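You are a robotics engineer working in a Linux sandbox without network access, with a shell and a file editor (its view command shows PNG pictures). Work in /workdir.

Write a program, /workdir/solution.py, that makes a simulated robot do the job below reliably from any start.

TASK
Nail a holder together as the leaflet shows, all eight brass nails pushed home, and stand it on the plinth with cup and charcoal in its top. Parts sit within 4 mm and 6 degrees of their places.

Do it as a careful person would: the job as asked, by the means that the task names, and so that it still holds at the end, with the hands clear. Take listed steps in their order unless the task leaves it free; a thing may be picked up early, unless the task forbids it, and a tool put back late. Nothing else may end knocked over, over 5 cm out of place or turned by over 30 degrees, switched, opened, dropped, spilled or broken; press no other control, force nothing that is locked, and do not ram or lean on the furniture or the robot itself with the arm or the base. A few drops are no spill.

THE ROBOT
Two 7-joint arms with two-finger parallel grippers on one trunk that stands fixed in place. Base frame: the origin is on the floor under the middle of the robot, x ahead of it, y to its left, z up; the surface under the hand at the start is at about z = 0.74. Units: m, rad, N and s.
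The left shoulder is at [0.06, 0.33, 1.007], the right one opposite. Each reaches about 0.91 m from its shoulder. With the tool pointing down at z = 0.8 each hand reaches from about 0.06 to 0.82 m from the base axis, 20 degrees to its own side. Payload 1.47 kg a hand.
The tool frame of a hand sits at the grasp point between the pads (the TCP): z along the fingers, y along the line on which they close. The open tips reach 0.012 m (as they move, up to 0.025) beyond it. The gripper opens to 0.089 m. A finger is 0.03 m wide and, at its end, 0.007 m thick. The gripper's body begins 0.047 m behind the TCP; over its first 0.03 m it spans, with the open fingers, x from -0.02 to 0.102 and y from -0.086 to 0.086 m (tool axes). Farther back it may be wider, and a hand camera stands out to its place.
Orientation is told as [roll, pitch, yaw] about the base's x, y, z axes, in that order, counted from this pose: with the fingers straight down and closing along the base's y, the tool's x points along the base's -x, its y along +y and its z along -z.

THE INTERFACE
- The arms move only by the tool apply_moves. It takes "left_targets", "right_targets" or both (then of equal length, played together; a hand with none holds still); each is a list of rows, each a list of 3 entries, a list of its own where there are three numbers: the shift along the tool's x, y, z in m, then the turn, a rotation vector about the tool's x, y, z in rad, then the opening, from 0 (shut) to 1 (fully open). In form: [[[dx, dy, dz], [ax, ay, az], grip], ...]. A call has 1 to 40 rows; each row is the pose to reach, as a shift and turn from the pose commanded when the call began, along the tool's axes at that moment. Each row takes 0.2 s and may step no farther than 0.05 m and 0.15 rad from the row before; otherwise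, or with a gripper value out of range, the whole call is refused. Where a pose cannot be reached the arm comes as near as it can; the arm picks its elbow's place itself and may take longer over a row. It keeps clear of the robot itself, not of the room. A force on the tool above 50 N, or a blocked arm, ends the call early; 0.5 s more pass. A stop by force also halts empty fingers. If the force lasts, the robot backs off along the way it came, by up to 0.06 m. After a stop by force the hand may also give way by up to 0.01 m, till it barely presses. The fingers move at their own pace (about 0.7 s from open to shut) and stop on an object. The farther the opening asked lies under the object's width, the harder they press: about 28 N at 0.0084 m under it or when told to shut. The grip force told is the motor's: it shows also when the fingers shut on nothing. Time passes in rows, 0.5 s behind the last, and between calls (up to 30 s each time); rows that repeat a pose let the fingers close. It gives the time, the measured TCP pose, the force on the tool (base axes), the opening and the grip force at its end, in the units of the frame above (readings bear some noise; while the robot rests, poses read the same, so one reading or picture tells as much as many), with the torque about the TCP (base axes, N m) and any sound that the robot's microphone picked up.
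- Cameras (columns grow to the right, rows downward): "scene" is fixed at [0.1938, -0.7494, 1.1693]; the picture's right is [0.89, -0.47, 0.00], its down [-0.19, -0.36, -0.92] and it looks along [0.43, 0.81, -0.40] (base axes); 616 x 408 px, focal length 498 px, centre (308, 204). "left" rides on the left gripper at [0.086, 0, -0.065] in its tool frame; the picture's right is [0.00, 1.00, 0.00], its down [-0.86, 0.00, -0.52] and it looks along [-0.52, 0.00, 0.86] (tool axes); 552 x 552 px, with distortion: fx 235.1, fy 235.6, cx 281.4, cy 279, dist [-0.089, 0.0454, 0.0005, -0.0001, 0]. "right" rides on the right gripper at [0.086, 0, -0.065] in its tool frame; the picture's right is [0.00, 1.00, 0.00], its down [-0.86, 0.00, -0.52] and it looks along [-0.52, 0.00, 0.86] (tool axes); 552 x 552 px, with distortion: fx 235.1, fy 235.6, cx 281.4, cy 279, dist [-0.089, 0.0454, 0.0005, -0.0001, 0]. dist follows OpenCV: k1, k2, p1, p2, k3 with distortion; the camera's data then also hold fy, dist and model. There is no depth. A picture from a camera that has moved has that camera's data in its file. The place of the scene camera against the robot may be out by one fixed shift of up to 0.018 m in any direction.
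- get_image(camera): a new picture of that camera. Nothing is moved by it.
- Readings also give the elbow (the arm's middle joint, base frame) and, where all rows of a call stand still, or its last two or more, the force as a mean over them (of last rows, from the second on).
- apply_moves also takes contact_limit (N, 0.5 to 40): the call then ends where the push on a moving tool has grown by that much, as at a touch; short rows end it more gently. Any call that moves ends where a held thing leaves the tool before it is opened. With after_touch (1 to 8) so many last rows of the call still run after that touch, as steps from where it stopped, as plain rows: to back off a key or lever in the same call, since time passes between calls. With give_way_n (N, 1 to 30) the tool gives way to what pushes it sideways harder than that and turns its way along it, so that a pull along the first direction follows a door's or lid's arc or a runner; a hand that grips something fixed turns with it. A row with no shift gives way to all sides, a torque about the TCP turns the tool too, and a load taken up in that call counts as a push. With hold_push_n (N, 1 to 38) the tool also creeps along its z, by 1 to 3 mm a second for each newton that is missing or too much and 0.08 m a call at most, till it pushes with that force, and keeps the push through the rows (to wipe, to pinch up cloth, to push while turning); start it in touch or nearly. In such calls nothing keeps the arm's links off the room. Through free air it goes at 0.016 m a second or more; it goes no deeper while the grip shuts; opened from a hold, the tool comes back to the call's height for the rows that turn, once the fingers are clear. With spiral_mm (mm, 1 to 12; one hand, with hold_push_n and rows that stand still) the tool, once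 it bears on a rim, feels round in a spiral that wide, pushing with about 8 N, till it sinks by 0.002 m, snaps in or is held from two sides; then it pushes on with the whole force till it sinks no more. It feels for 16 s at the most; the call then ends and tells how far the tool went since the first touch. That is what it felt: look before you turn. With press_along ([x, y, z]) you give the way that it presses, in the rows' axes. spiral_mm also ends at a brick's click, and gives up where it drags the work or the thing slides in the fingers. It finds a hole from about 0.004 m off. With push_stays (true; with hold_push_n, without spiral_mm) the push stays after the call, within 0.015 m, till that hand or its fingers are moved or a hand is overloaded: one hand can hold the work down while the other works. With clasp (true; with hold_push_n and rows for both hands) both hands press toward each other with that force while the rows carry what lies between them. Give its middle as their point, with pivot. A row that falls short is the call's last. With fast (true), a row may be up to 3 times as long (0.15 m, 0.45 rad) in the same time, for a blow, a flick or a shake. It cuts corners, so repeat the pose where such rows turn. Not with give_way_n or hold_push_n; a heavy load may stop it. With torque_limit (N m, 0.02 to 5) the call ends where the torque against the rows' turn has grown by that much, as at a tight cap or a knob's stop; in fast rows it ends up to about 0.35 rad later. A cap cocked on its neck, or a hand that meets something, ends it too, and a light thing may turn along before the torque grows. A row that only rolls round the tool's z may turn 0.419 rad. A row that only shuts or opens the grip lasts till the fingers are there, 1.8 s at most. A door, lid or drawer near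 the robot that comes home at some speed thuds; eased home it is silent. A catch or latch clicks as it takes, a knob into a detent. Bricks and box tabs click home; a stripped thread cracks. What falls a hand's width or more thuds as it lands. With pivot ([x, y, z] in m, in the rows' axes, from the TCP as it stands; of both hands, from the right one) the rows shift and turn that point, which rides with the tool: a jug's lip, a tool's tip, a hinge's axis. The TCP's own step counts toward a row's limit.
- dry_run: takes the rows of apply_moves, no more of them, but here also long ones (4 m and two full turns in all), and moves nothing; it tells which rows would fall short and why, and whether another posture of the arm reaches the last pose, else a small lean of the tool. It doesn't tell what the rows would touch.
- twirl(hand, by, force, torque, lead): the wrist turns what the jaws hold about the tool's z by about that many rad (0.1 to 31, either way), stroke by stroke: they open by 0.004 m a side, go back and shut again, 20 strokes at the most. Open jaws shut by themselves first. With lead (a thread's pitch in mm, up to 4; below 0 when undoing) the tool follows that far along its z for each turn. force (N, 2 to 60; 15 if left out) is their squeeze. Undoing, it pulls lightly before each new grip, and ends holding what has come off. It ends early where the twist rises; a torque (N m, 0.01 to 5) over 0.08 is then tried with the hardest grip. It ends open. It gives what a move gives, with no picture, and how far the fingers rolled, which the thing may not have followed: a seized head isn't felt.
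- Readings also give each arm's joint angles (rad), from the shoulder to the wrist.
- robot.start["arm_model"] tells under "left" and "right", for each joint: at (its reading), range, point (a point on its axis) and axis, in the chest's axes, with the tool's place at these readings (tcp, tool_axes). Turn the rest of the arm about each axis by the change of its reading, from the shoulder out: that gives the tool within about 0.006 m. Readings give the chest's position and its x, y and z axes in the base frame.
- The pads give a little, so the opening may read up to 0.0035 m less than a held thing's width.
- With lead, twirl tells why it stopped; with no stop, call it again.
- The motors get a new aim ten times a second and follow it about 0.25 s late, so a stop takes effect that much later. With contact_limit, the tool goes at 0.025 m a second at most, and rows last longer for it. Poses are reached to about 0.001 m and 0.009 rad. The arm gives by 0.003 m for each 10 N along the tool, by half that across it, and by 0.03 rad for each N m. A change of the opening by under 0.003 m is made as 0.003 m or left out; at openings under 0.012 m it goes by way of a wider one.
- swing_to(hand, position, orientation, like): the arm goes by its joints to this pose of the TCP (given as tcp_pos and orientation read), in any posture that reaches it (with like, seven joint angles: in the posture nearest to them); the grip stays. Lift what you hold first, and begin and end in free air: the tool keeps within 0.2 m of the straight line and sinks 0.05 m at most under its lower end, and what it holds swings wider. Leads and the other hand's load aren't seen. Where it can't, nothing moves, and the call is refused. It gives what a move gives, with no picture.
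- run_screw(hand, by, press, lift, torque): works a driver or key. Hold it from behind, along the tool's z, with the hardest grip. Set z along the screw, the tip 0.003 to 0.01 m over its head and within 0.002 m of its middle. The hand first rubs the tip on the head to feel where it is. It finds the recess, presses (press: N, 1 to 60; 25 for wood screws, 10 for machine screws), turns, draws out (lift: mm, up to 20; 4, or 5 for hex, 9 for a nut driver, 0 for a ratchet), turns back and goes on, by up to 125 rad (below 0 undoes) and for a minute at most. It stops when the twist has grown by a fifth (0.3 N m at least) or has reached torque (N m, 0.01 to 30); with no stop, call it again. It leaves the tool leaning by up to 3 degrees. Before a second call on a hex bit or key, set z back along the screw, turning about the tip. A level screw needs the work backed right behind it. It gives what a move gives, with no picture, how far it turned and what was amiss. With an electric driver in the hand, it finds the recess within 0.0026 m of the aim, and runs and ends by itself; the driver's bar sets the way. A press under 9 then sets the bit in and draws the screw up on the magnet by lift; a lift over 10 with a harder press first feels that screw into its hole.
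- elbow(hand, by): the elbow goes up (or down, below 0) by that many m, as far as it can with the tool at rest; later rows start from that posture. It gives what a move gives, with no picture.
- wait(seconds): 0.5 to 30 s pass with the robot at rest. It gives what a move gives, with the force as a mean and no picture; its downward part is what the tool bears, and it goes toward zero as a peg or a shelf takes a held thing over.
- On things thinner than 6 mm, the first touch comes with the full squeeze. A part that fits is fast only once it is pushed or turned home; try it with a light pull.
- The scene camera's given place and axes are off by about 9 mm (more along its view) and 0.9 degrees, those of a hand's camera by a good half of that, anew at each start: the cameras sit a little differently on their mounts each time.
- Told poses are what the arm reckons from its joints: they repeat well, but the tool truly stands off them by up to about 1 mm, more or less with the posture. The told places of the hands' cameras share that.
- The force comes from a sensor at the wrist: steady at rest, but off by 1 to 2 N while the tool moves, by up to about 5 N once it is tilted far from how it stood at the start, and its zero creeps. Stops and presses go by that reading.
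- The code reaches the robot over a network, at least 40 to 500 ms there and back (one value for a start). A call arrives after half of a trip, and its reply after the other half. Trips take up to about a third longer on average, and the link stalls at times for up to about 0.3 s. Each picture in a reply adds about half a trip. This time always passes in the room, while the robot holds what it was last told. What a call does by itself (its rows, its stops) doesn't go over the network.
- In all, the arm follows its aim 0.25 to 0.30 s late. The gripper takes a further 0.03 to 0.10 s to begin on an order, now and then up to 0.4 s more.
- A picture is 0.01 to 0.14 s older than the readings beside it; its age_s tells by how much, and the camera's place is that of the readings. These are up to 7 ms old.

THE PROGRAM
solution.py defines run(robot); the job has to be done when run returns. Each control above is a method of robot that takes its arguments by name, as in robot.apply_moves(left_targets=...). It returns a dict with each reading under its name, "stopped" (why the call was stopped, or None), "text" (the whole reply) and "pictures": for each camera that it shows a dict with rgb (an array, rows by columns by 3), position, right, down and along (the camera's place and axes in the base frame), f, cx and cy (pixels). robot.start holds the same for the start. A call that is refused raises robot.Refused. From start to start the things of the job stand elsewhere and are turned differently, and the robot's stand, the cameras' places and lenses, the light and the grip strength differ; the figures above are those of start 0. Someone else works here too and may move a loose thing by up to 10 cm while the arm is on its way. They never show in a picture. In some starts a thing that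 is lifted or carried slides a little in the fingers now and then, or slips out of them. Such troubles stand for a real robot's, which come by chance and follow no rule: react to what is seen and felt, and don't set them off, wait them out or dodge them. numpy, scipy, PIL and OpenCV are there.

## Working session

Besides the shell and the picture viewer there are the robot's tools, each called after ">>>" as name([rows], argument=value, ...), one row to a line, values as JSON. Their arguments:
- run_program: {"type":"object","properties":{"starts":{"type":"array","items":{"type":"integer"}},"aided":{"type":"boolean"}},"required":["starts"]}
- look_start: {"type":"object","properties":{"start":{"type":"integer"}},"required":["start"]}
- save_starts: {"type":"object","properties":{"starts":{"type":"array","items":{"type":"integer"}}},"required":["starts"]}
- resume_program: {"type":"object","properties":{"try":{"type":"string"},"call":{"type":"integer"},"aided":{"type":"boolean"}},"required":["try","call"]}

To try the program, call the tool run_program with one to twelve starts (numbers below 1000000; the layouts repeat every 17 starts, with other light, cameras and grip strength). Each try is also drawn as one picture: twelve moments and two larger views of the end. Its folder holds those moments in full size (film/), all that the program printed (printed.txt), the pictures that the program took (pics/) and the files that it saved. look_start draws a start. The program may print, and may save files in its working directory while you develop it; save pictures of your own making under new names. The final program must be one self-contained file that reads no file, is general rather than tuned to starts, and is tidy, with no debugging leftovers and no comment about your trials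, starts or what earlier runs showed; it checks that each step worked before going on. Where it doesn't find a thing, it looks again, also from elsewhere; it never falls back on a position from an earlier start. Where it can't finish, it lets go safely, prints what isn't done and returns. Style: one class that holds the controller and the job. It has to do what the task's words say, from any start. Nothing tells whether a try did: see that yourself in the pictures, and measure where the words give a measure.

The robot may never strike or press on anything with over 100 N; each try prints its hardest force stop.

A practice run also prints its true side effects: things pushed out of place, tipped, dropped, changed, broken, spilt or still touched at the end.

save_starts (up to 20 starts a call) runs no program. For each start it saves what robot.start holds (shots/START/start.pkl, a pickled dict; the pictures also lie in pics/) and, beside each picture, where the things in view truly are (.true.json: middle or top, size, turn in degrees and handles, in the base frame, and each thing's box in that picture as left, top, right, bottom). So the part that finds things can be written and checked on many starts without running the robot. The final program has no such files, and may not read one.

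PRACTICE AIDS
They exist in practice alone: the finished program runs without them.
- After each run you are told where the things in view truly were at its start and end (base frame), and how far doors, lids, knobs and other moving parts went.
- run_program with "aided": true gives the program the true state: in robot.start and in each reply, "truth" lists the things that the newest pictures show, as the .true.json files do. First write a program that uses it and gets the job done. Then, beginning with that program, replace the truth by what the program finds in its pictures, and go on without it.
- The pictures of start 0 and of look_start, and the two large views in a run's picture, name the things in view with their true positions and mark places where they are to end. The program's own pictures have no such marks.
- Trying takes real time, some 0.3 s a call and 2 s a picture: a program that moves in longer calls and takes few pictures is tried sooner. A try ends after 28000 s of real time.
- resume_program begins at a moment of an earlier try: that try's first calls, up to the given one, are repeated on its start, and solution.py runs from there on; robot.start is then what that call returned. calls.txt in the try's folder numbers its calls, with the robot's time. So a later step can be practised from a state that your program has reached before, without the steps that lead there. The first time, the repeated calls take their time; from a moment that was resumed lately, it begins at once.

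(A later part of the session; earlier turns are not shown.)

```bash
cd /workdir && cat src/f_job.py
```

```text
TRIES = 12
AIR = 25 * MM
STEEP = np.cos(42 * DEG)


class Trouble(Exception):
    """A step didn't work."""


class NoWay(Trouble):
    """A move wasn't begun, as no way was found for it."""


def thing(name, shape, pose):
    return SimpleNamespace(name=name, shape=shape, pose=pose, size=norm(shape.corners).max(), lost=False, grip=None,
                           kind=KINDS.get(name.rstrip(" 0123456789")))


def hand_at(pose, width):
    return thing("hand", whole_hand(int(round(width / MM))), pose)


def solids_of(items):
    return [planes for item in items for planes in solids_at(item.shape, item.pose)]


def gaps(points, items):
    """How far points are from the things, up to 0.15 m."""
    out = np.full(points.shape[:-1], 0.15)
    for item in items:
        near = norm(points - item.pose[:3, 3]) < item.size + 0.15
        if near.any():
            out[near] = np.minimum(out[near], gap_to(carry(inverse(item.pose), points[near]), item.shape.solids))
    return out


def clearance(poses, width, items, load=None):
    """The room to spare between the things and a hand with its load, at each of the poses."""
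    points, room = hand_probes(int(round(width / MM)))
    if load:
        outline = np.vstack([load.shape.corners, edge_samples(load.shape, 15 * MM).points])
        points, room = np.vstack([points, carry(load.pose, outline)]), np.r_[room, np.zeros(len(outline))]
    return (gaps(np.array([carry(pose, points) for pose in poses]), items) - room).min(1)


def ways_out(poses):
    """Where a hand withdraws to from each of the poses: up if it points down, else back."""
    return np.where(poses[..., 2:3, 2:3] < -STEEP, shift(z=0.07) @ poses, poses @ shift(z=-0.07))


def access(poses, width, items):
    """The room to spare for a hand on its way to and from each of the poses."""
    return np.min([clearance(stage, width, items) for stage in np.linspace(poses, ways_out(poses), 3)], 0)


def can_pass(first, second):
    """Whether the first grip is a sure one, and leaves room for another hand to have the second."""
    return first.play < 8 * MM and clearance([second.tool], second.opening, [hand_at(first.tool, first.opening)])[0] > MM


def squeeze(room):
    """The cost of having little room."""
    return np.interp(room / MM, (-100, 0, 1.5, 5), (200, 7, 2, 0))


def apart(a, b):
    """The distance and the angle between two poses."""
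    return norm(a[:3, 3] - b[:3, 3]), norm(rotvec(inverse(a) @ b))


def close(a, b, distance, angle):
    return np.less(apart(a, b), (distance, angle)).all()


def sits(item, pose, slack=4 * MM):
    """Whether no corner of a thing stands out by more than the slack from the room that it would take at a pose."""
    return gap_to(carry(inverse(pose) @ item.pose, item.shape.corners), item.shape.solids).max() < slack


class Job:
    """The controller of the two arms, and the job that they do."""

    def __init__(self, robot):
        self.robot = robot
        self.readings = dict(robot.start)
        chest = shift(*self.readings["chest position"])
        chest[:3, :3] = Rotation.from_matrix(np.transpose(self.readings["chest axes"])).as_matrix()
        self.arm = {hand: arm_from(self.readings["arm_model"][hand], chest) for hand in OTHER}
        self.aim = {hand: self.measured(hand) for hand in OTHER}
        self.opening = {hand: WIDE_OPEN for hand in OTHER}
        self.mounts = {hand: [] for hand in OTHER}
        self.correction = {hand: None for hand in OTHER}
        self.load = {hand: None for hand in OTHER}
        self.things = {}
        self.nails_seen, self.nails_left = 0, 2 * len(HOLES)
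        self.standing, self.snapped = None, False
        self.chance, self.variety = np.random.default_rng(0), 0
        self.note("table", box((-2000, 2000), (-2000, 2000), (-500, 0)), shift(z=TABLE_TOP))

    # Readings

    def measured(self, hand):
        pose = np.eye(4)
        pose[:3, :3] = Rotation.from_euler("xyz", self.readings[hand + "_orientation"]).as_matrix()
        return placed(pose @ DOWN, self.readings[hand + "_tcp_pos"])

    def joints(self, hand):
        return np.array(self.readings[hand + "_joint angles"])

    def width(self, hand):
        return self.readings[hand + "_width"]

    def force(self, hand):
        return np.array(self.readings[hand + "_force"])

    # What is where

    def note(self, name, shape, pose):
        self.things[name] = thing(name, shape, pose)
        return self.things[name]

    def others(self, *names):
        return [item for name, item in self.things.items() if name not in names and not item.lost]

    def loose_nails(self):
        return [item for item in self.others() if item.shape is NAIL]

    def bulk(self, hand, pose=None):
        """A hand, its load and its arm as things, where they are or at another pose."""
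        posture = self.joints(hand) if pose is None else self.plan(hand, [pose])[1]
        pose, load = self.aim[hand] if pose is None else pose, self.load[hand]
        items = [hand_at(pose, self.width(hand))] + ([thing(load.name, load.shape, pose @ load.pose)] if load else [])
        if posture is not None:
            _, (elbow,), (wrist,) = forward(self.arm[hand], posture)
            items += [thing("arm", LIMB, placed(turn_between([0, 0, 1], unit(elbow - end)), end)) for end in (wrist, self.arm[hand].point[0])]
        return items

    def room(self, hand, poses, width=None):
        """The room round a hand and its load at each pose. The other arm counts as thicker than it is."""
        width, load = width or self.width(hand), self.load[hand]
        return np.minimum(clearance(poses, width, self.others(), load), clearance(poses, width, self.bulk(OTHER[hand]), load) - 15 * MM)

    # Planning

    def cheapest(self, options, judge=lambda option: 0):
        """Of (cost, option) pairs, the best option once the judge's cost is added. After trouble, chance has a say."""
        best, least = None, np.inf
        costs = np.array([cost for cost, _ in options]) + self.chance.uniform(0, self.variety ** 0.75, len(options))
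        for i in np.argsort(costs):
            if costs[i] + 0.15 >= least:
                break
            cost = costs[i] + judge(options[i][1])
            if cost < least:
                best, least = options[i][1], cost
        return best

    def awkwardness(self, hand, postures):
        """A cost of postures: near joint limits, stretched, twisted, with a low elbow or with the arm near something."""
        arm = self.arm[hand]
        _, elbow, wrist = forward(arm, postures)
        spare = np.minimum(postures - arm.range[:, 0], arm.range[:, 1] - postures)
        stretch = norm(wrist - arm.point[0])
        room = gaps(np.stack([elbow * part + wrist * (1 - part) for part in (0, 0.4, 1)], 1), self.others()).min(1)
        cost = (12 * (np.maximum(0.5 - spare, 0) ** 2).sum(1) + 0.3 * postures[:, 2] ** 2 + 0.25 * postures[:, 4] ** 2
                + 40 * np.maximum(stretch - longest(arm) + 0.03, 0) + 60 * np.maximum(0.37 - stretch, 0) ** 2
                + 1.5 * np.maximum(-postures[:, 5], 0) + 10 * np.maximum(arm.point[0, 2] + 0.08 - elbow[:, 2], 0))
        return np.where((spare.min(1) > 0.1) & (stretch < longest(arm) - 4 * MM) & (stretch > 0.19) & (room > 0.065), cost, np.inf)

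    def plan(self, hand, poses, near=None, haste=0.03):
        """The cost of going through poses that lie close together, and the posture to begin with."""
        later, later_cost = None, None
        for pose in poses[::-1]:
            postures = postures_for(self.arm[hand], pose, 360)
            cost = self.awkwardness(hand, postures) if len(postures) else np.zeros(0)
            postures, cost = postures[cost < np.inf], cost[cost < np.inf] / len(poses)
            if not len(postures):
                return np.inf, None
            if later is not None:
                jump = cdist(postures, later, "sqeuclidean")
                cost = cost + np.where(jump < 2.5, 0.5 * jump + later_cost, np.inf).min(1)
            later, later_cost = postures, cost
        later_cost = later_cost + haste * ((later - (self.joints(hand) if near is None else near)) ** 2).sum(1)
        return later_cost.min(), later[later_cost.argmin()]

    def swing_is_clear(self, hand, needed, start, end):
        parts = np.linspace(0, 1, 7 + int(8 * abs(end - start).max()))
        poses, elbows, wrists = forward(self.arm[hand], start + parts[:, None] * (end - start))
        path, forearm = poses[:, :3, 3], np.linspace(wrists, elbows, 4)
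        return (cdist(path, np.linspace(path[0], path[-1])).min(1).max() < 0.19 and path[:, 2].min() > path[[0, -1], 2].min() - 0.045
                and gaps(forearm, self.others() + self.bulk(OTHER[hand])).min() > 0.06 and self.room(hand, poses).min() > needed)

    def stop_between(self, hand, start, goal, scatter):
        """A posture, chosen by chance, that has the hand over the straight way from one posture to another."""
        arm, part = self.arm[hand], self.chance.uniform(-0.25, 1.25, 1).clip(0, 1)
        posture = start + part * (goal - start) + self.chance.normal(0, scatter, 7)
        first, last, pose = forward(arm, [start, goal, posture])[0]
        place = (first + part * (last - first))[:3, 3]
        offset = np.r_[unit(arm.point[0, :2] - place[:2]) * self.chance.normal(0.1, 0.2), self.chance.uniform(0, 0.6)] * (0.15 + scatter)
        found = self.plan(hand, [placed(pose, place + offset)], posture, 2)[1]
        return posture if found is None else found

    def hazard(self, hand, places):
        """What a way through places costs by the metre: with a load, more when it is high or not over the table."""
        beyond = self.things["jig"].pose[0, 3] + TABLE[0, 0] + 0.08 - places[..., 0] if self.load[hand] else 0 * places[..., 0]
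        return 1 + 30 * beyond.clip(0) + 8 * bool(self.load[hand]) * (places[..., 2] - TABLE_TOP).clip(0)

    def route(self, hand, goal):
        """The postures by way of which an arm best gets to the goal, clear of everything."""
        arm, stops = self.arm[hand], np.array([self.joints(hand), goal])
        needed = np.clip(self.room(hand, forward(arm, stops)[0]).min(), 8 * MM, AIR) - 6 * MM
        clear = functools.lru_cache(None)(lambda i, j: self.swing_is_clear(hand, needed, stops[i], stops[j]))
        if clear(0, 1) and (not self.load[hand] or norm(stops[1] - stops[0]) < 1.5):
            return []
        for scatter in (0.05, 0.25, 0.35, 0.45):
            more = np.array([self.stop_between(hand, *stops[:2], scatter) for _ in range(50)])
            poses = forward(arm, more)[0]
            stops = np.vstack([stops, more[(self.awkwardness(hand, more) < 12) & (self.room(hand, poses) > AIR) & (poses[:, 0, 3] > 0.25)]])
            swings = np.linspace(stops[:, None], stops[None], 5)
            places = forward(arm, swings.reshape(-1, 7))[0][:, :3, 3].reshape(swings.shape[:3] + (3,))
            costs = 0.1 + ((norm(np.diff(places, axis=0)) + 0.02 * norm(swings[1] - swings[0])) * self.hazard(hand, (places[1:] + places[:-1]) / 2)).sum(0)
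            for _ in range(200):
                path, before = [1], dijkstra(costs, indices=0, return_predecessors=True)[1]
                while path[0]:
                    path.insert(0, before[path[0]])
                blocked = [leg for leg in zip(path, path[1:]) if not clear(*leg)]
                if not blocked:
                    return stops[path[1:-1]]
                costs[tuple(np.transpose(blocked))] += 1000
        raise NoWay(f"the {hand} arm finds no free way")

    def clear_of(self, hand, pose, wanted=AIR, least=0.0, opening=None):
        """The nearest pose with the room wanted that a straight way joins to a pose. The fingers may have another opening on that way."""
        if not least and self.room(hand, [pose])[0] > wanted:
            return pose
        up, back, home = np.array([0, 0, 1]), -pose[:3, 2], unit(self.arm[hand].point[0] - pose[:3, 3])
        distances, options = np.arange(0, 0.2, 0.005), []
        direct = (up, back) if self.load[hand] or back[2] > STEEP else (back,)
        for direction in direct if least else (up, back, up + back, up + home, back + home, home, up + (0, SIDE[hand], 0)):
            poses = [shift(*unit(direction) * far) @ pose for far in distances]
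            room = self.room(hand, poses)
            passage = self.room(hand, poses, opening) if opening else room
            passage = np.minimum(passage, 4 * passage)
            loss = np.maximum.accumulate(np.minimum(np.maximum.accumulate(passage), 10 * MM) - passage).clip(0)
            cost = 20 * distances + (loss + (wanted + 3 * MM - room).clip(0) / 3 + (least - distances).clip(0)) / MM + 200 * (room < 9 * MM)
            options.append((cost.min() + 0.7 * bool(options), poses[cost.argmin()]))
        return min(options, key=lambda option: option[0] + 9 * (self.plan(hand, [option[1], pose])[0] == np.inf))[1]

    # Moving

    def swing(self, hand, pose, posture, splits=3):
        """Goes to a pose by the joints. A way that the robot refuses is gone in parts, the shortest ones by feel."""
        angles = Rotation.from_matrix((pose @ DOWN)[:3, :3]).as_euler("xyz")
        try:
            self.readings.update(self.robot.swing_to(hand=hand, position=pose[:3, 3].tolist(),
                                                     orientation=angles.tolist(), like=posture.tolist()))
        except self.robot.Refused:
            self.log("refused", splits, pose @ DOWN, posture)  #dev
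            middle = (self.joints(hand) + posture) / 2
            if splits:
                self.swing(hand, forward(self.arm[hand], middle)[0][0], middle, splits - 1)
                self.swing(hand, pose, posture, splits - 1)
            else:
                self.move(hand, pose, contact_limit=8)
        self.aim[hand] = pose
        self.trace("swing", hand)  #dev
        if self.readings["stopped"] or not close(self.measured(hand), pose, 5 * MM, 0.05):
            self.readings.update(self.robot.wait(seconds=1))
            self.aim[hand] = self.measured(hand)
            self.trace("wait", hand)  #dev
            self.check_holds()
            raise Trouble(f"the {hand} arm was stopped on its way")
        self.check_holds()

    def withdraw(self, hand):
        pose = self.clear_of(hand, self.aim[hand])
        if pose is not self.aim[hand]:
            self.move(hand, pose, **{"contact_limit": 15} if self.room(hand, [self.aim[hand]])[0] < 5 * MM else {})

    def travel(self, hand, pose, *onward):
        """Takes a hand through free air to a pose, in a posture that also suits the poses onward."""
        if close(self.aim[hand], pose, 0.04, 0.5):
            room = self.room(hand, np.linspace(self.aim[hand], pose, 9))
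            if room.min() > room[[0, -1]].min() - MM:
                self.move(hand, pose)
                return
        self.withdraw(hand)
        gate = self.clear_of(hand, pose)
        cost, posture = self.plan(hand, [gate, pose, *onward])
        if cost == np.inf:
            raise NoWay(f"a pose is out of the {hand} arm's reach")
        for stop in self.route(hand, posture):
            self.swing(hand, forward(self.arm[hand], stop)[0][0], stop)
        self.swing(hand, gate, posture)
        if gate is not pose:
            self.move(hand, pose)

    def move(self, hand, pose, creep=0.0, step=1.2 * MM, **options):
        """Moves a hand straight to a pose, the last stretch in short steps. Tells whether nothing stopped it."""
        start = self.aim[hand]
        change = inverse(start) @ pose
        way, angle = change[:3, 3], rotvec(change)
        slow = min(1.0, creep / max(norm(way), 1e-6))
        brisk = int(np.ceil((1 - slow) * max(norm(angle) / 0.1, norm(way) / 0.02, 0.5)))
        parts = np.r_[np.linspace(0, 1 - slow, brisk + 1)[1:],
                      np.linspace(1 - slow, 1, min(int(np.ceil(slow * max(norm(way) / step, norm(angle) / 0.03, 0.5))), 40 - brisk) + 1)[1:]]
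        rows = [[(way * part).tolist(), (angle * part).tolist(), self.opening[hand] / WIDE_OPEN] for part in parts]
        self.readings.update(self.robot.apply_moves(**{hand + "_targets": rows}, **options))
        self.aim[hand] = pose
        self.snapped |= "snap" in self.readings["text"]
        self.trace("move", hand)  #dev
        arrived = not self.readings["stopped"] and close(self.measured(hand), pose, (15 + 1.5 * norm(self.force(hand))) * MM, 0.1)
        if not arrived:
            got = np.clip((inverse(start) @ self.measured(hand))[:3, 3] @ way / max(way @ way, 1e-12), 0, 1)
            on_line = start @ nudge(got * np.r_[way, angle])
            self.aim[hand] = on_line if close(on_line, self.measured(hand), 3 * MM, 0.03) else self.measured(hand)
        self.check_holds()
        return arrived

    def press(self, hand, goal, most):
        """Pushes straight toward a pose till it is reached or the force is at its most, which is less after a snap, and eases off.

        The arm sags sideways under the load, which is made up for step by step. Gives the distance that was left.
        """
        idle, way = self.force(hand), unit((goal - self.aim[hand])[:3, 3])
        self.move(hand, goal, 1, 0.8 * MM, contact_limit=3)
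        for _ in range(30):
            missing = (goal - self.measured(hand))[:3, 3]
            self.log("   press", missing @ way / MM, (missing - missing @ way * way) / MM, (idle - self.force(hand)) @ way, ((idle - self.force(hand)) - (idle - self.force(hand)) @ way * way)[:2])  #dev
            if missing @ way < 0.5 * MM or (idle - self.force(hand)) @ way > (min(most, 23) if self.snapped else most):
                break
            self.move(hand, shift(*missing + (3 * MM - missing @ way) * way) @ self.aim[hand], 1)
        self.move(hand, shift(*-(missing @ way) * way) @ goal, 1, 4 * MM)
        return missing @ way

    def set_fingers(self, hand, width):
        width = float(np.clip(width, 0, WIDE_OPEN))
        if width != self.opening[hand]:
            self.opening[hand] = width
            self.move(hand, self.aim[hand])
        return self.width(hand)

    def check_holds(self):
        for hand, load in self.load.items():
            if load and self.width(hand) < self.opening[hand] + MM:
                self.load[hand] = None
                if not self.load[OTHER[hand]]:
                    self.note(load.name, load.shape, self.aim[hand] @ load.pose).lost = True
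                raise Trouble(f"the {load.name} slipped out of the {hand} hand")

    # Seeing

    def picture(self, hand):
        picture = self.robot.get_image(camera=hand)["pictures"][hand]
        self.mounts[hand].append(inverse(self.measured(hand)) @ told_camera(picture))
        mount = np.mean(self.mounts[hand], 0)
        mount[:3, :3] = Rotation.from_matrix(mount[:3, :3]).as_matrix()
        known = self.correction[hand] is not None
        view = make_view(picture, mount, self.correction[hand] if known else np.eye(4), self.width(hand), (2.5 if known else 8) * MM)
        view.partner = solids_of([hand_at(self.measured(OTHER[hand]), self.width(OTHER[hand]))])
        self.keep(hand, picture, view)  #dev
        return view

    def look(self, hand, point, distance, yaw, along=(0, 0, -1)):
        """Takes a picture of a point, looking about along a direction, with the hand turned as near to the yaw as it can be."""
        def fault(pose):
            ray = point - carry(pose, EYE)
            return 15 * abs(norm(ray) - distance) + norm((unit(ray) - along) * (1.4, 1.4, 5)) ** 2 + 12 * (1 - unit(ray) @ pose[:3, :3] @ SIGHT)

        def judge(pose):
            if self.room(hand, [pose])[0] < 12 * MM:
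                return np.inf
            return self.plan(hand, [pose])[0] + 3 * hidden(carry(pose, EYE), point + AROUND, screens).mean()

        screens = [planes for planes in solids_of(self.others() + self.bulk(OTHER[hand])[:1]) if gap_to(point[None], [planes])[0] > 6 * MM]
        (x, y), options = unit(point[:2] - self.arm[hand].point[0, :2]), []
        for angle, lean, farther in itertools.product(np.arange(-180, 180, 30) * DEG, np.arange(0, 61, 12) * DEG, (0, 0.025, 0.05, 0.09, 0.16)):
            pose = turn(y * lean, -x * lean) @ turn(z=yaw + angle) @ DOWN
            pose = placed(pose, point - pose[:3, :3] @ (SIGHT * (distance + farther) + EYE))
            options.append((0.5 * lean + abs(angle) + fault(pose), pose))
        pose = self.cheapest(options, judge)
        if pose is None:
            raise NoWay(f"the {hand} hand can't look there")
        self.travel(hand, pose)
        return self.picture(hand)

    def make_way(self, hand, work):
        """Takes a hand to its own side of where its partner is going to work, unless it is there."""
        def in_the_way(pose, bulk):
            room = min(clearance([pose], self.width(hand), avoid, self.load[hand])[0], clearance(partner_poses, WIDE_OPEN, bulk).min())
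            return room < 0.08 or SIDE[hand] * (pose[1, 3] - work[1, 3]) < 0.05

        def judge(pose):
            free = self.room(hand, [pose])[0] > AIR and not in_the_way(pose, self.bulk(hand, pose))
            return self.plan(hand, [pose], haste=0.2)[0] if free else np.inf

        partner_poses = work, shift(z=0.08) @ work
        avoid = [item for pose in partner_poses for item in self.bulk(OTHER[hand], pose)]
        if in_the_way(self.aim[hand], self.bulk(hand)):
            places = (0.42, 0.17, 0.22), (0.42, 0.3, 0.22), (0.4, 0.45, 0.25), (0.33, 0.58, 0.27), (0.25, 0.72, 0.36)
            pose = self.cheapest([(4 * y, shift(x, SIDE[hand] * y, TABLE_TOP + z) @ turn(z=yaw * DEG) @ DOWN)
                                  for yaw in range(0, 360, 45) for x, y, z in places], judge)
            if pose is not None:
                self.travel(hand, pose)
```

```bash
cd /workdir && cat src/g_find.py src/h_handle.py
```

```text
    # Finding

    def find_jig(self):
        view = self.picture(LEFT)
        for point in ((0.55, 0.1), (0.65, 0.25), (0.45, -0.05), None):
            guess = search([view], JIG, shift(z=TABLE_TOP), (0.3, -0.3), (0.9, 0.45), np.arange(-30, 31, 2) * DEG, 1, 4 * MM)[0][1]
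            if jig_in(view, guess, 0.02, np.arange(-2, 3) * DEG)[1] > 0.45:
                return guess
            if point:
                view = self.look(LEFT, np.r_[point, TABLE_TOP], 0.42, 0)
        raise Trouble("the jig isn't to be seen")

    def survey(self):
        """Looks the table over, calibrates both cameras on the jig and finds the things."""
        jig = self.find_jig()
        self.note("jig", JIG, jig)
        self.note("borders", BORDERS, jig)
        self.note("unseen", union(box((-300, 400), (-600, 600), (0, 90)), moved(LEAFLET, shift(0.1))), jig)
        views = {LEFT: [], RIGHT: []}
        for hand, x, y, distance, yaw in SURVEY:
            views[hand].append(self.look(hand, carry(jig, [x, y, 0.02]), distance, yaw * DEG + 0.4 * self.variety))
        jigs = []
        for hand in (RIGHT, LEFT):
            nearest = sorted(views[hand], key=lambda view: norm(view.camera[:2, 3] - jig[:2, 3]))[:4]
            jig, agreement, self.correction[hand] = calibrated(nearest, jig)
            jigs.append(jig)
            self.log("calibrated", hand, agreement, jig, self.correction[hand])  #dev
            if agreement < 0.5:
                raise Trouble(f"the {hand} camera can't be calibrated on the jig")
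            for view in views[hand]:
                view.camera = view.told @ self.correction[hand]
                view.free = free_of_hand(view, 2.5 * MM)
        del self.things["unseen"]
        jig = shift(*np.mean(jigs, 0)[:3, 3]) @ turn(z=heading(np.mean(jigs, 0)))
        self.note("jig", JIG, jig)
        self.note("borders", BORDERS, jig)
        views = views[LEFT] + views[RIGHT]
        foot = search(views, LEAFLET, shift(z=TABLE_TOP), carry(jig, [0.05, -0.2, 0]), carry(jig, [0.25, 0.2, 0]),
                      heading(jig) + np.arange(-10, 11, 2) * DEG, 1, 5 * MM)[0][1]
        self.note("leaflet", LEAFLET, fit_pose(views, LEAFLET, foot, LYING, solids_at(JIG, jig))[0])
        for name in ("keyhole panel 1", "keyhole panel 2", "side panel 1", "side panel 2", "plinth", "nail block", "cup", "charcoal"):
            self.locate(name, views, *(jig[:2, 3] + TABLE))
        for name, (shape, panel) in STANDS.items():
            first, second = self.things[panel + " 1"].pose, self.things[panel + " 2"].pose
            self.note(name, shape, shift(*(first[:2, 3] + second[:2, 3]) / 2, TABLE_TOP) @ turn(z=heading(first)))
        self.locate_nails(views, *(jig[:2, 3] + TABLE))

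    def locate(self, name, views, low, high):
        """Searches the views for a thing that rests in its usual way between two corners."""
        kind, others, best = KINDS[name.rstrip(" 12")], self.others(name, *STANDS), 0.2
        for score, pose in search(views, kind.shape, shift(z=TABLE_TOP) @ kind.rest, low, high, kind.yaws, 10):
            if score * 0.95 > best:
                pose, agreement, _ = fit_pose(views, kind.shape, pose, LYING, solids_of(others), (4, 2, 1.5))
                core = carry(pose, 0.7 * kind.shape.corners + 0.3 * kind.shape.corners.mean(0))
                if score * agreement > best and gaps(core, others).min() > 0:
                    best = score * agreement
                    self.note(name, kind.shape, pose)
        self.log("located", name, best, self.things[name].pose if best > 0.2 else None)  #dev
        if best <= 0.2:
            raise Trouble(f"the {name} isn't to be seen")

    def new_brass(self, views, low, high):
        """Where the views show brass between two corners that isn't a known nail, loose or driven."""
        jig, items = self.things["jig"].pose, [item for item in self.others("table") if item.shape is not NAIL]
        holes = np.vstack([carry(jig @ bay @ FACE_PLACE, HOLES) for bay in (BAY_A, BAY_B)])[:-self.nails_left]
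        for plainness, spot in brass_spots(views, solids_of(items), low, high):
            if gaps(spot[None], self.loose_nails())[0] > 3 * MM and (norm(holes - spot) > 8 * MM).all():
                yield plainness, spot, solids_of(items)

    def note_nail(self, kind, pose):
        self.nails_seen += 1
        return self.note(f"{kind} {self.nails_seen}", NAIL, pose)

    def locate_nails(self, views, low, high):
        for plainness, spot, solids in self.new_brass(views, low, high):
            if len(self.loose_nails()) < self.nails_left and plainness > 0.09:
                pose, like = resting_nail(views, spot, solids, LYING_NAILS)
                self.log("nail", plainness, like, pose)  #dev
                if like * plainness > 0.085:
                    self.note_nail("nail", pose)

    def looks_at(self, points, distance=0.25, yaws=()):
        """Views of as many of the points as a free hand can look at."""
        views = []
        for point, yaw in zip(points, [*yaws, *self.chance.uniform(0.5, 1.5, len(points)) * np.pi]):
            hand = min(OTHER, key=lambda hand: norm(point - self.arm[hand].point[0]) + bool(self.load[hand]))
            with contextlib.suppress(NoWay):
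                self.make_way(OTHER[hand], shift(*point) @ shift(z=distance - 0.07) @ DOWN)
                self.set_fingers(hand, WIDE_OPEN)
                views.append(self.look(hand, point, distance, yaw))
        if not views:
            raise Trouble("no hand can look there")
        return views

    def lookouts(self, place=None):
        """Views with the corners of the area that they cover: first round a place, if given, then of the whole table."""
        jig = self.things["jig"].pose
        if place is not None:
            middle = np.clip(place[:2], *(jig[:2, 3] + TABLE * 0.8))
            points = at_height(middle + np.array(circle(0.085, 5)) + self.chance.normal(0, 0.01, (5, 2)), TABLE_TOP + 0.02)
            yield self.looks_at(points), middle - 0.2, middle + 0.2
        points = carry(jig, [(x, y, 0.02) for y in np.linspace(-0.42, 0.38, 7) for x in (-0.15, 0, 0.17) if x <= 0 or abs(y) > 0.25])
        yield self.looks_at(points + self.chance.normal(0, 0.01, points.shape)), *(jig[:2, 3] + TABLE * 1.05)

    def find_nail(self, place=None):
        """Looks for one more nail, with a close look at everything that might be one."""
        for views, low, high in self.lookouts(place):
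            for plainness, spot, solids in itertools.islice(self.new_brass(views, low, high), 3 + self.variety):
                yaws = (np.arange(4) + self.chance.uniform()) * np.pi / 2
                near = self.looks_at([spot - 0.045 * turn(z=yaw)[:3, 0] for yaw in yaws], 0.15, yaws)
                pose, like = fallen_nail(near, spot, solids, self.chance)
                self.log("fallen nail", plainness, spot / MM, like, pose)  #dev
                if like > 0.6:
                    return self.note_nail("fallen nail", pose)
        raise Trouble("a nail isn't to be seen")

    def find_again(self, item):
        """Looks for a thing that has been moved or has fallen, and gives it as it now lies."""
        if item.shape is NAIL:
            del self.things[item.name]
            return self.find_nail(item.pose[:3, 3])
        item.lost, others = True, self.others(item.name)
        for views, low, high in self.lookouts(item.pose[:3, 3]):
            resting = [pose for _, pose in search(views, item.shape, shift(z=TABLE_TOP) @ item.kind.rest, low, high, item.kind.yaws, 6)]
            fits = [weighed_fit(views, item.shape, pose, LYING, others, 1.05) for pose in [item.pose] + resting]
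            fits += [weighed_fit(views, item.shape, pose, LOOSE, others, 1)
                     for pose in [item.pose] + search_fallen(views, item.shape, others, low, high, self.chance)]
            pose, merit = max(fits, key=lambda fit: fit[1])
            self.log("found", item.name, merit, pose, np.array([fit[1] for fit in fits]).round(2))  #dev
            if merit > 0.55 - 0.02 * self.variety:
                return self.note(item.name, item.shape, pose)
        raise Trouble(f"the {item.name} isn't to be seen")

    # Choosing hands and grips

    def ways(self, item, poses, grips, putting=False, hands=(LEFT, RIGHT)):
        """The ways in which a hand can hold a thing at any of the (cost, pose) pairs, the best first."""
        ways, others = [], self.others(item.name, "table")
        for grip in sorted(grips, key=lambda grip: grip.cost):
            if sum(way.cost < grip.cost for way in ways) > 60 and not putting:
                break
            rise, opening = (grip.rise, grip.release) if putting else (np.eye(4), grip.opening)
            tools = np.array([rise @ pose @ grip.tool for _, pose in poses])
            possible = clearance(tools, opening, [self.things["table"]]) > -MM
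            if not possible.any() or clearance([grip.tool], opening, [thing("", item.shape, np.eye(4))])[0] < -MM:
                continue
            for (cost, pose), tool, room in zip(itertools.compress(poses, possible), tools[possible], access(tools[possible], opening, others)):
                for hand in hands if room > 0 else ():
                    crossing = 7 * max(-SIDE[hand] * tool[1, 3] - 0.05, 0) + 30 * max(0.36 - norm(tool[:2, 3] - self.arm[OTHER[hand]].point[0, :2]), 0)
                    effort = self.plan(hand, [ways_out(tool), tool], haste=0.1 * (self.load[hand] is item))[0]
                    if effort < np.inf:
                        ways.append(SimpleNamespace(cost=cost + grip.cost + squeeze(room) + crossing + effort, hand=hand, grip=grip, pose=pose))
        return sorted(ways, key=lambda way: way.cost)

    def picks(self, item, grips):
        """The ways to pick a thing up, or the way in which it is held. A nail is rather pushed than taken awkwardly."""
        holds = [SimpleNamespace(cost=0, hand=hand, grip=item.grip) for hand in OTHER if self.load[hand] is item]
        return holds or [way for way in self.ways(item, [(0, item.pose @ twin) for twin in item.kind.twins], grips)
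                         if item.shape is not NAIL or way.cost < 12 + 2 * self.variety]

    def choose(self, item, targets):
        """The best ways to hold a thing one after the other, from picking it up to having it at a target."""
        for first, between, last in ((item.kind.grips, [], item.kind.grips), (item.kind.all_grips, item.kind.between, item.kind.last)):
            chains = [[pick] for pick in self.picks(item, first)]
            chains += [[pick, SimpleNamespace(cost=grip.cost, hand=OTHER[pick.hand], grip=grip)]
                       for pick, in chains for grip in between if can_pass(pick.grip, grip)]
            last = [*last, item.grip] if item.grip and item.shape is not NAIL else last
            puts = {(put.hand, id(put.grip)): put for put in self.ways(item, targets, last if chains else [], True)[::-1]}
            chains = [chain + [put] for chain in chains for put in puts.values() if put.hand != chain[-1].hand or put.grip is chain[-1].grip]
            best = self.cheapest([(sum(way.cost for way in chain) + 4 * sum(a.hand != b.hand for a, b in zip(chain, chain[1:])), chain) for chain in chains],
                                 lambda chain: 0 if chain[-2].hand == chain[-1].hand or can_pass(chain[-2].grip, chain[-1].grip) else np.inf)
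            if best:
                return best
        return None

    def best_target(self, hand, targets):
        """The one of the (cost, pose) targets that a hand can best bring its load to."""
        load = self.load[hand]
        ways = self.ways(load, targets, [load.grip], True, [hand])
        if not ways:
            raise Trouble(f"there is no room to put the {load.name}")
        return self.cheapest([(way.cost, way.pose) for way in ways])

    def open_spots(self, item, count):
        """(Cost, point) pairs on the table that are easy to reach, with room for a thing and away from the edge."""
        jig = self.things["jig"].pose
        grid = ground_grid(TABLE[0] + 0.05, TABLE[1] - 0.05, 0.01).reshape(-1, 2)
        points = carry(jig, at_height(grid, 0.005))
        room = gaps(points, self.others(item.name, "table")) - min(item.size, 0.06)
        costs = (15 * norm(points[:, :2] - HANDY) + 150 * (0.04 - room).clip(0) + 30 * (TABLE[0, 0] + 0.11 - grid[:, 0]).clip(0)
                 + np.where(room > 0.015, 0, np.inf))
        spots = []
        while len(spots) < count and costs.min() < np.inf:
            spots.append((costs.min(), at_height(points[costs.argmin(), :2], TABLE_TOP)))
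            costs[norm(points - spots[-1][1]) < 0.07] = np.inf
        return spots

    def meeting(self, giver, grip, first):
        """Where a hand best holds out its load for its partner to come by way of a first pose and take it with a grip."""
        taker, load = OTHER[giver], self.load[giver]
        relative = load.pose @ grip.tool
        upright = turn_between(unit(relative[:3, 2] - [0, 0, 1]) * SIDE[giver], [0, 1, 0]) @ shift(*-carry(relative, [0, 0, 0.02]))
        spots = self.open_spots(load, 5)
        spots += [(spots[0][0] + 8, (self.things["jig"].pose[0, 3] + x, 0, TABLE_TOP)) for x in (-0.14, -0.05)]
        options = []
        for (cost, spot), z, yaw, roll, pitch in itertools.product(spots, (0.06, 0.1, 0.15, 0.21, 0.28), both_ways(25), both_ways(25), range(0, 360, 30)):
            pose = shift(*spot) @ shift(z=z) @ turn(z=yaw * DEG) @ turn(x=roll * DEG) @ turn(y=pitch * DEG) @ upright
            pointing = pose[:3, 2] + (pose @ relative)[:3, 2]
            options.append((cost / 2 + 12 * z + (abs(yaw) + abs(roll)) / 80 + norm(pointing) - pointing @ [0.4, 0, -0.9], pose))

        def judge(pose):
            taking = [pose @ load.pose @ first, pose @ relative]
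            if clearance([pose], load.width, self.others(), load)[0] < 0.03 or clearance(taking, grip.opening, self.others()).min() < 0.03:
                return np.inf
            cost = self.plan(giver, [pose, pose @ shift(z=-0.07)], haste=0.04)[0]
            return cost + self.plan(taker, taking, haste=0.01)[0] - 1.5 if cost < np.inf else cost

        pose = self.cheapest(options, judge)
        if pose is None:
            raise Trouble(f"the hands can't meet to pass the {load.name}")
        return pose

    def best_push(self, item):
        """The hand, its pose from the thing's middle and the way with which shut finger tips best push a thing toward the open."""
        def stroke(numbers):
            roll, lean, yaw, bearing, aside, back, far = numbers
            tool = turn(roll, lean) @ turn(z=yaw) @ DOWN
            tips = carry(tool, hand_probes(0)[0])
            lowest = np.r_[np.average(tips[:, :2], 0, np.exp(-tips[:, 2] / (4 * MM))), tips[:, 2].min() - body[:, 2].min()]
            start, end = carry(turn(z=bearing), [(-back, aside, 0), (far - back, aside, 0)])
            return shift(*start - lowest) @ tool, end - start

        def fault(numbers):
            tool, way = stroke(numbers)
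            tools = [shift(*middle + part * way + (0, 0, 2 * MM)) @ tool for part in (0, 0.35, 0.7, 1)]
            touch = gaps(body - np.linspace(0, way, 20)[:, None], [hand_at(shift(z=-2 * MM) @ tool, 0)]).min(1)
            shove = way * np.maximum.accumulate(touch < 0).mean()
            free = gaps(middle + body * (1, 1, 0.3) + np.linspace(0, shove, 4)[1:, None], others).min(1)
            beyond = min(max(overreach(arm, tool) for tool in tools[::3]) for arm in self.arm.values()) + 0.02
            return (squeeze(min(clearance(tools, 0, others).min(), 2 * touch[0])) + 500 * max(beyond, 0) + 4 * norm(numbers[:2])
                    + 6 * abs(numbers[4]) / item.size + 300 * max(0.035 - norm(shove), 0) + 20 * (not shove.any())
                    + 300 * (0.03 - free).clip(0).mean() + (-free).clip(0).sum() / MM + 100 * (norm((middle + shove)[:2] - HANDY) - norm(middle[:2] - HANDY)))

        def judge(option):
            hand, tool, way = option
            tools = [shift(*middle + part * way + (0, 0, 2 * MM)) @ tool for part in np.linspace(0, 1, 9)]
            return self.plan(hand, [shift(z=0.07) @ tools[0], *tools[::8]])[0] if clearance(tools, 0, others).min() > 0 else np.inf

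        middle, others, options = item.pose[:3, 3], self.others(item.name, "table"), []
        body = carry(item.pose, np.vstack([item.shape.corners, edge_samples(item.shape, item.size / 5).points])) - middle
        for bearing in np.arange(8) * np.pi / 4:
            bounds = [(-0.7, 0.7), (-0.7, 0.7), (-4, 4), (bearing, bearing + 0.8), (-item.size, item.size), (0, item.size + 0.02), (0.01, 0.06)]
            best = differential_evolution(fault, bounds, maxiter=30, popsize=5, rng=self.chance, polish=False)
            options += [(best.fun, (hand, *stroke(best.x))) for hand in OTHER]
            self.log("push?", best.fun, stroke(best.x)[0] @ DOWN, stroke(best.x)[1] / MM, best.x[4])  #dev
        best = self.cheapest(options, judge)
        if not best:
            raise Trouble(f"there is no way to shift the {item.name}")
        return best
```

```bash
cd /workdir && cat src/i_carry.py
```

```text
    # Taking, passing and putting

    def refit(self, item, views, spread, frame=None):
        """Corrects a thing's pose from the views. Tells whether they show it there."""
        loads = [self.held(hand) for hand, load in self.load.items() if load and load.name != item.name]
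        around = solids_of(self.others(item.name, "table") + loads)
        if item.shape is NAIL:
            balls = carry(item.pose, NAIL_BALLS[:, :3])
            screens = [planes for planes in around if item.name in self.things and gap_to(balls - (0, 0, 6 * MM), [planes]).min() > 0]
            patches = [patch_of(view, balls, 11 * MM, grown(screens, MM)) for view in views]
            steps = np.vstack([np.zeros(6), self.chance.normal(0, 0.35, (400, 6)) * spread])
            pose, agreement = fit_nail(patches, [nudged(item.pose, step, frame) for step in steps], spread, frame)
        else:
            fits = []
            for step in np.vstack([np.zeros(6), self.chance.normal(0, 0.6, (int(20 + 40 * max(spread)), 6)) * spread]):
                fits.append(fit_pose(views, item.shape, nudged(item.pose, step, frame), spread, around, (12, 8, 5, 3, 2, 1.5), frame))
                pose, agreement, _ = max(fits, key=lambda fit: fit[1])
                if agreement > 0.9 - 0.02 * len(fits) and sum(close(fit[0], pose, MM, DEG) for fit in fits) > 2:
                    break
        self.log("refit", item.name, agreement, pose, "by", (pose[:3, 3] - item.pose[:3, 3]) @ (np.eye(4) if frame is None else frame)[:3, :3] / MM, rotvec(pose @ inverse(item.pose)) @ (np.eye(4) if frame is None else frame)[:3, :3] / DEG, item.shape is NAIL or len(fits))  #dev
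        shown = agreement > (max(0.56 - 0.02 * self.variety, 0.45) if item.name in self.things else 0.45)
        if shown:
            item.pose = pose
        return shown

    def confirm(self, item, views, spread):
        if not self.refit(item, views, spread):
            item.lost = True
            raise Trouble(f"the {item.name} isn't where it was")

    def held(self, hand):
        load = self.load[hand]
        return thing(load.name, load.shape, self.measured(hand) @ load.pose)

    def measure_load(self, hand, views, spread=None, frame=shift(z=0.02)):
        """Corrects how a load sits in a hand, by shifts along and turns about the axes of a frame on the tool."""
        item, tool = self.held(hand), self.measured(hand)
        if not self.refit(item, views, spread or (PINCHED if self.width(hand) < 0.02 else SPANNED), tool @ frame):
            raise Trouble(f"the {item.name} isn't to be seen in the {hand} hand")
        self.load[hand].pose = inverse(tool) @ item.pose

    def inspect(self, hand):
        """Has the other hand look at a load from the side, which shows how it sits even if it has turned far in the fingers."""
        partner, load, middle, across = OTHER[hand], self.load[hand], self.held(hand).pose[:3, 3], self.aim[hand][:3, 1]
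        along = unit(across * np.sign(across @ (middle - self.arm[partner].point[0])) - (0, 0, 0.7))
        views = [self.picture(hand)]
        self.set_fingers(partner, WIDE_OPEN)
        with contextlib.suppress(NoWay):
            views.append(self.look(partner, middle, 0.22, np.arctan2(along[1], along[0]), along))
        self.measure_load(hand, views, TURNED)
        load.grip = SimpleNamespace(**{**vars(load.grip), "tool": inverse(load.pose)})

    def reach(self, hand, tool, force=5, slack=2.5 * MM):
        """Feels its way to a pose, and goes back if it meets something before."""
        start = self.aim[hand]
        if not self.move(hand, tool, slack + 3 * MM, contact_limit=force) and not close(self.aim[hand], tool, slack, 0.05):
            self.move(hand, start)
            raise Trouble(f"the {hand} hand met something")

    def grasp(self, hand, item, grip):
        width = self.set_fingers(hand, grip.width - grip.play - 8 * MM)
        if abs(width - grip.width) > grip.play:
            self.set_fingers(hand, grip.opening)
            raise Trouble(f"the {hand} hand missed the {item.name}")
        pose = inverse(self.measured(hand)) @ item.pose @ grip.tool
        load = self.load[hand] = thing(item.name, item.shape, shift(pose[0, 3], 0, pose[2, 3]) @ inverse(grip.tool))
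        load.width, load.grip = width, grip

    def let_go(self, hand):
        load, self.load[hand] = self.load[hand], None
        self.set_fingers(hand, load.grip.release)

    def hover(self, hand, tool, least, opening=None):
        """Takes a hand close to a pose, with a straight way left. Gives the shift from that pose."""
        self.make_way(OTHER[hand], tool)
        pose = self.clear_of(hand, tool, 10 * MM, least, opening)
        self.travel(hand, pose, tool)
        return pose @ inverse(tool)

    def take(self, item, way):
        """Picks a thing up. Till that has worked, it counts as lost."""
        hand, grip = way.hand, way.grip
        item.pose = way.pose
        self.set_fingers(hand, WIDE_OPEN)
        offset = self.hover(hand, item.pose @ grip.tool, 0.04, grip.opening)
        self.confirm(item, [self.picture(hand)], LYING)
        tool = item.pose @ grip.tool
        if access(tool[None], grip.opening, self.others(item.name, "table"))[0] < -MM:
            raise Trouble(f"the {item.name} lies otherwise than it seemed")
        self.opening[hand], item.lost = grip.opening, True
        self.move(hand, offset @ tool)
        if clearance([tool], grip.opening, self.others(item.name) if item.shape is NAIL else [self.things["table"]])[0] < 2.5 * MM:
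            self.reach(hand, shift(z=-3.5 * MM) @ tool, 3, 6 * MM)
        else:
            self.reach(hand, tool)
        self.grasp(hand, item, grip)
        del self.things[item.name]
        self.move(hand, self.clear_of(hand, tool, 10 * MM, 0.04), contact_limit=15)

    def hand_over(self, giver, grip):
        taker, load, spread, frame = OTHER[giver], self.load[giver], LOOSE, shift(z=0.02)
        if load.shape is NAIL:
            tilt = 0.6 if load.width > HEAD_RADIUS else 0
            spread, frame = [0.01, 0.01, 0.01, tilt, tilt, 0], load.pose
        else:
            self.measure_load(giver, [self.picture(giver)])
        near = grip.tool @ shift(z=-0.02 - 0.45 * load.size)
        far = near @ shift(x=-0.075, z=-0.03)
        pose = self.meeting(giver, grip, far)
        self.set_fingers(taker, grip.opening)
        self.make_way(taker, pose)
        self.travel(giver, pose, pose @ shift(z=-0.07))
        item = self.held(giver)
        self.travel(taker, item.pose @ far, item.pose @ grip.tool)
        views = [self.picture(taker)]
        self.move(taker, item.pose @ near)
        self.measure_load(giver, views + [self.picture(taker)], spread, frame)
        item = self.held(giver)
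        self.move(taker, item.pose @ near)
        self.reach(taker, item.pose @ grip.tool, 4, 3 * MM)
        self.grasp(taker, item, grip)
        self.let_go(giver)
        self.move(giver, pose @ shift(z=-0.07))

    def fetch(self, item, targets):
        """Gets a thing into a hand so that it can be brought to one of the (cost, pose) targets. Gives the hand and that pose."""
        for load in self.load.values():
            if load and load is not item:
                self.find_again(self.set_aside(load))
        for _ in range(6):
            chain = self.choose(item, targets)
            if chain:
                self.log("fetch", item.name, *[f"{way.hand} {way.cost:.1f} g{([g is way.grip for g in item.kind.all_grips] + [True]).index(True)}" for way in chain])  #dev
                if not self.load[chain[0].hand]:
                    self.take(item, chain[0])
                for giver, taker in zip(chain, chain[1:]):
                    if giver.hand != taker.hand:
                        self.hand_over(giver.hand, taker.grip)
                return chain[-1].hand, self.best_target(chain[-1].hand, targets)
            if not self.ways(item, targets, item.kind.grips, True):
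                break
            item = self.set_aside(item)
            item = self.find_again(item) if item.lost else item
        raise Trouble(f"there is no way to hold the {item.name}")

    def set_aside(self, item):
        """Lays a thing on a free part of the table that is easy to reach. If it can't be gripped, it is pushed."""
        pick = self.cheapest([(way.cost, way) for way in self.picks(item, item.kind.all_grips)])
        if not pick:
            return self.push(item)
        self.log("aside", item.name, pick.hand, pick.cost, ([g is pick.grip for g in item.kind.all_grips] + [True]).index(True))  #dev
        if not self.load[pick.hand]:
            self.take(item, pick)
        load, targets = self.load[pick.hand], []
        for extra, pose in ((0, self.held(pick.hand).pose), (3, DOWN @ load.pose)):
            foot, tips = (-(points @ pose[2, :3]).min() for points in (item.shape.corners, carry(load.grip.tool, hand_shape(load.width).corners)))
            targets += [(cost + extra + max(tips - foot, 0) / MM, shift(*spot) @ turn(z=yaw * DEG) @ placed(pose, (0, 0, max(foot, tips) + 0.5 * MM)))
                        for cost, spot in self.open_spots(item, 5) for yaw in range(0, 360, 45)]
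        tool = self.best_target(pick.hand, targets) @ inverse(load.pose)
        self.hover(pick.hand, tool, 0.03)
        item = self.set_down(pick.hand, tool, 25 * MM)
        item.lost = True
        return item

    def push(self, item):
        """Pushes a thing toward the open with the shut finger tips."""
        hand, tool, way = self.best_push(item)
        self.set_fingers(hand, WIDE_OPEN)
        offset = self.hover(hand, shift(*item.pose[:3, 3]) @ tool, 0.04, MM)
        self.confirm(item, [self.picture(hand)], LYING)
        tool, item.lost = shift(*item.pose[:3, 3]) @ tool, True
        self.opening[hand] = 0
        self.move(hand, offset @ tool)
        self.reach(hand, shift(z=-3 * MM) @ tool, 3, 6 * MM)
        self.move(hand, shift(z=MM) @ placed(tool, self.measured(hand)[:3, 3]))
        self.move(hand, shift(*way) @ self.aim[hand], 1, 2 * MM, contact_limit=8)
        self.move(hand, self.clear_of(hand, self.aim[hand], AIR, 0.05), contact_limit=15)
        return item

    def set_down(self, hand, tool, slack, bears=True):
        """Lowers a load to a pose or till it bears on something near it, and lets it go there."""
        load, start, width = self.load[hand], self.aim[hand], self.width(hand)
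        self.move(hand, shift(z=-(slack + 4 * MM) * bears) @ tool, 2 * slack + 6 * MM, contact_limit=10 if load.size > 0.07 else 4)
        if not close(self.measured(hand), tool, slack + MM, 0.1) or abs(self.width(hand) - width) > slack / 5:
            self.move(hand, start)
            raise Trouble(f"the {load.name} doesn't come to rest where it should")
        self.move(hand, shift(z=self.measured(hand)[2, 3] - self.aim[hand][2, 3]) @ self.aim[hand])
        item = self.note(load.name, load.shape, self.held(hand).pose)
        self.let_go(hand)
        self.move(hand, self.clear_of(hand, self.aim[hand], AIR, 0.05), contact_limit=10)
        if self.room(hand, [self.aim[hand]], WIDE_OPEN)[0] > 5 * MM:
            self.set_fingers(hand, WIDE_OPEN)
        return item

    def base_in(self, views, base, insist=False):
        """Where the views show a thing that something is put on. The jig stays, so it only tells how the arm is off."""
        if base.kind:
            (self.confirm if insist else self.refit)(base, views, LYING)
            return base.pose
        around = solids_of(self.others(base.name, "table") + [self.held(hand) for hand in OTHER if self.load[hand]])
        pose, agreement, _ = fit_pose(views, base.shape, base.pose, SLIGHT, around, (10, 7, 5, 3, 2, 1.5))
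        self.log("base", agreement, inverse(base.pose) @ pose)  #dev
        return pose if agreement > 0.45 else base.pose

    def check_supports(self, load, target):
        """Has the free hand look whether the things that a load is to rest on are still there."""
        outline = carry(target, edge_samples(load.shape, 5 * MM).points)
        supports = [item for item in self.others() if item.kind and item.shape is not NAIL and gaps(outline, [item]).min() < 3 * MM]
        views = self.looks_at([target[:3, 3]] * 2) if supports else []
        for item in supports:
            self.confirm(item, views, SEATED)

    def place(self, name, base, *places):
        """Brings a thing to any of its places on a base, unless it is there."""
        base, item = self.things[base], self.things.get(name)
        if item and any(sits(item, base.pose @ place, 5 * MM) for place in places):
            return
        hand, target = self.fetch(item or self.load[LEFT] or self.load[RIGHT], [(0, base.pose @ place) for place in places])
        load, place = self.load[hand], inverse(base.pose) @ target
        if self.variety % 3 == 2:
            self.check_supports(load, target)
        offset = self.hover(hand, load.grip.rise @ target @ inverse(load.pose), 0.02)
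        views, before = [self.picture(hand)], load.pose
        self.measure_load(hand, views)
        if load.width < 0.02 and not close(load.pose, before, 2 * MM, 2 * DEG):
            self.inspect(hand)
            self.make_way(OTHER[hand], target @ inverse(load.pose))
        seen = self.base_in(views, base, self.variety % 2 == 0)
        tool = load.grip.rise @ seen @ place @ inverse(load.pose)
        if access(tool[None], load.width, self.others())[0] < -3 * MM:
            raise Trouble(f"the {name} has turned so that the hand has no room")
        self.move(hand, shift(z=-5 * MM) @ offset @ tool)
        item = self.set_down(hand, tool, 3.5 * MM, not load.grip.rise[2, 3])
        views = [self.picture(hand)]
        seen = self.base_in(views, base)
        pose, agreement, _ = fit_pose(views, item.shape, seen @ place, SEATED, solids_of(self.others(name, "table")), (4, 3, 2, 1.5))
        self.log("sits", name, agreement, inverse(seen @ place) @ pose)  #dev
        item.pose = pose
        if agreement < 0.6:
            self.confirm(item, views, LOOSE)
        if not sits(item, seen @ place):
            raise Trouble(f"the {name} doesn't sit in its place")
```

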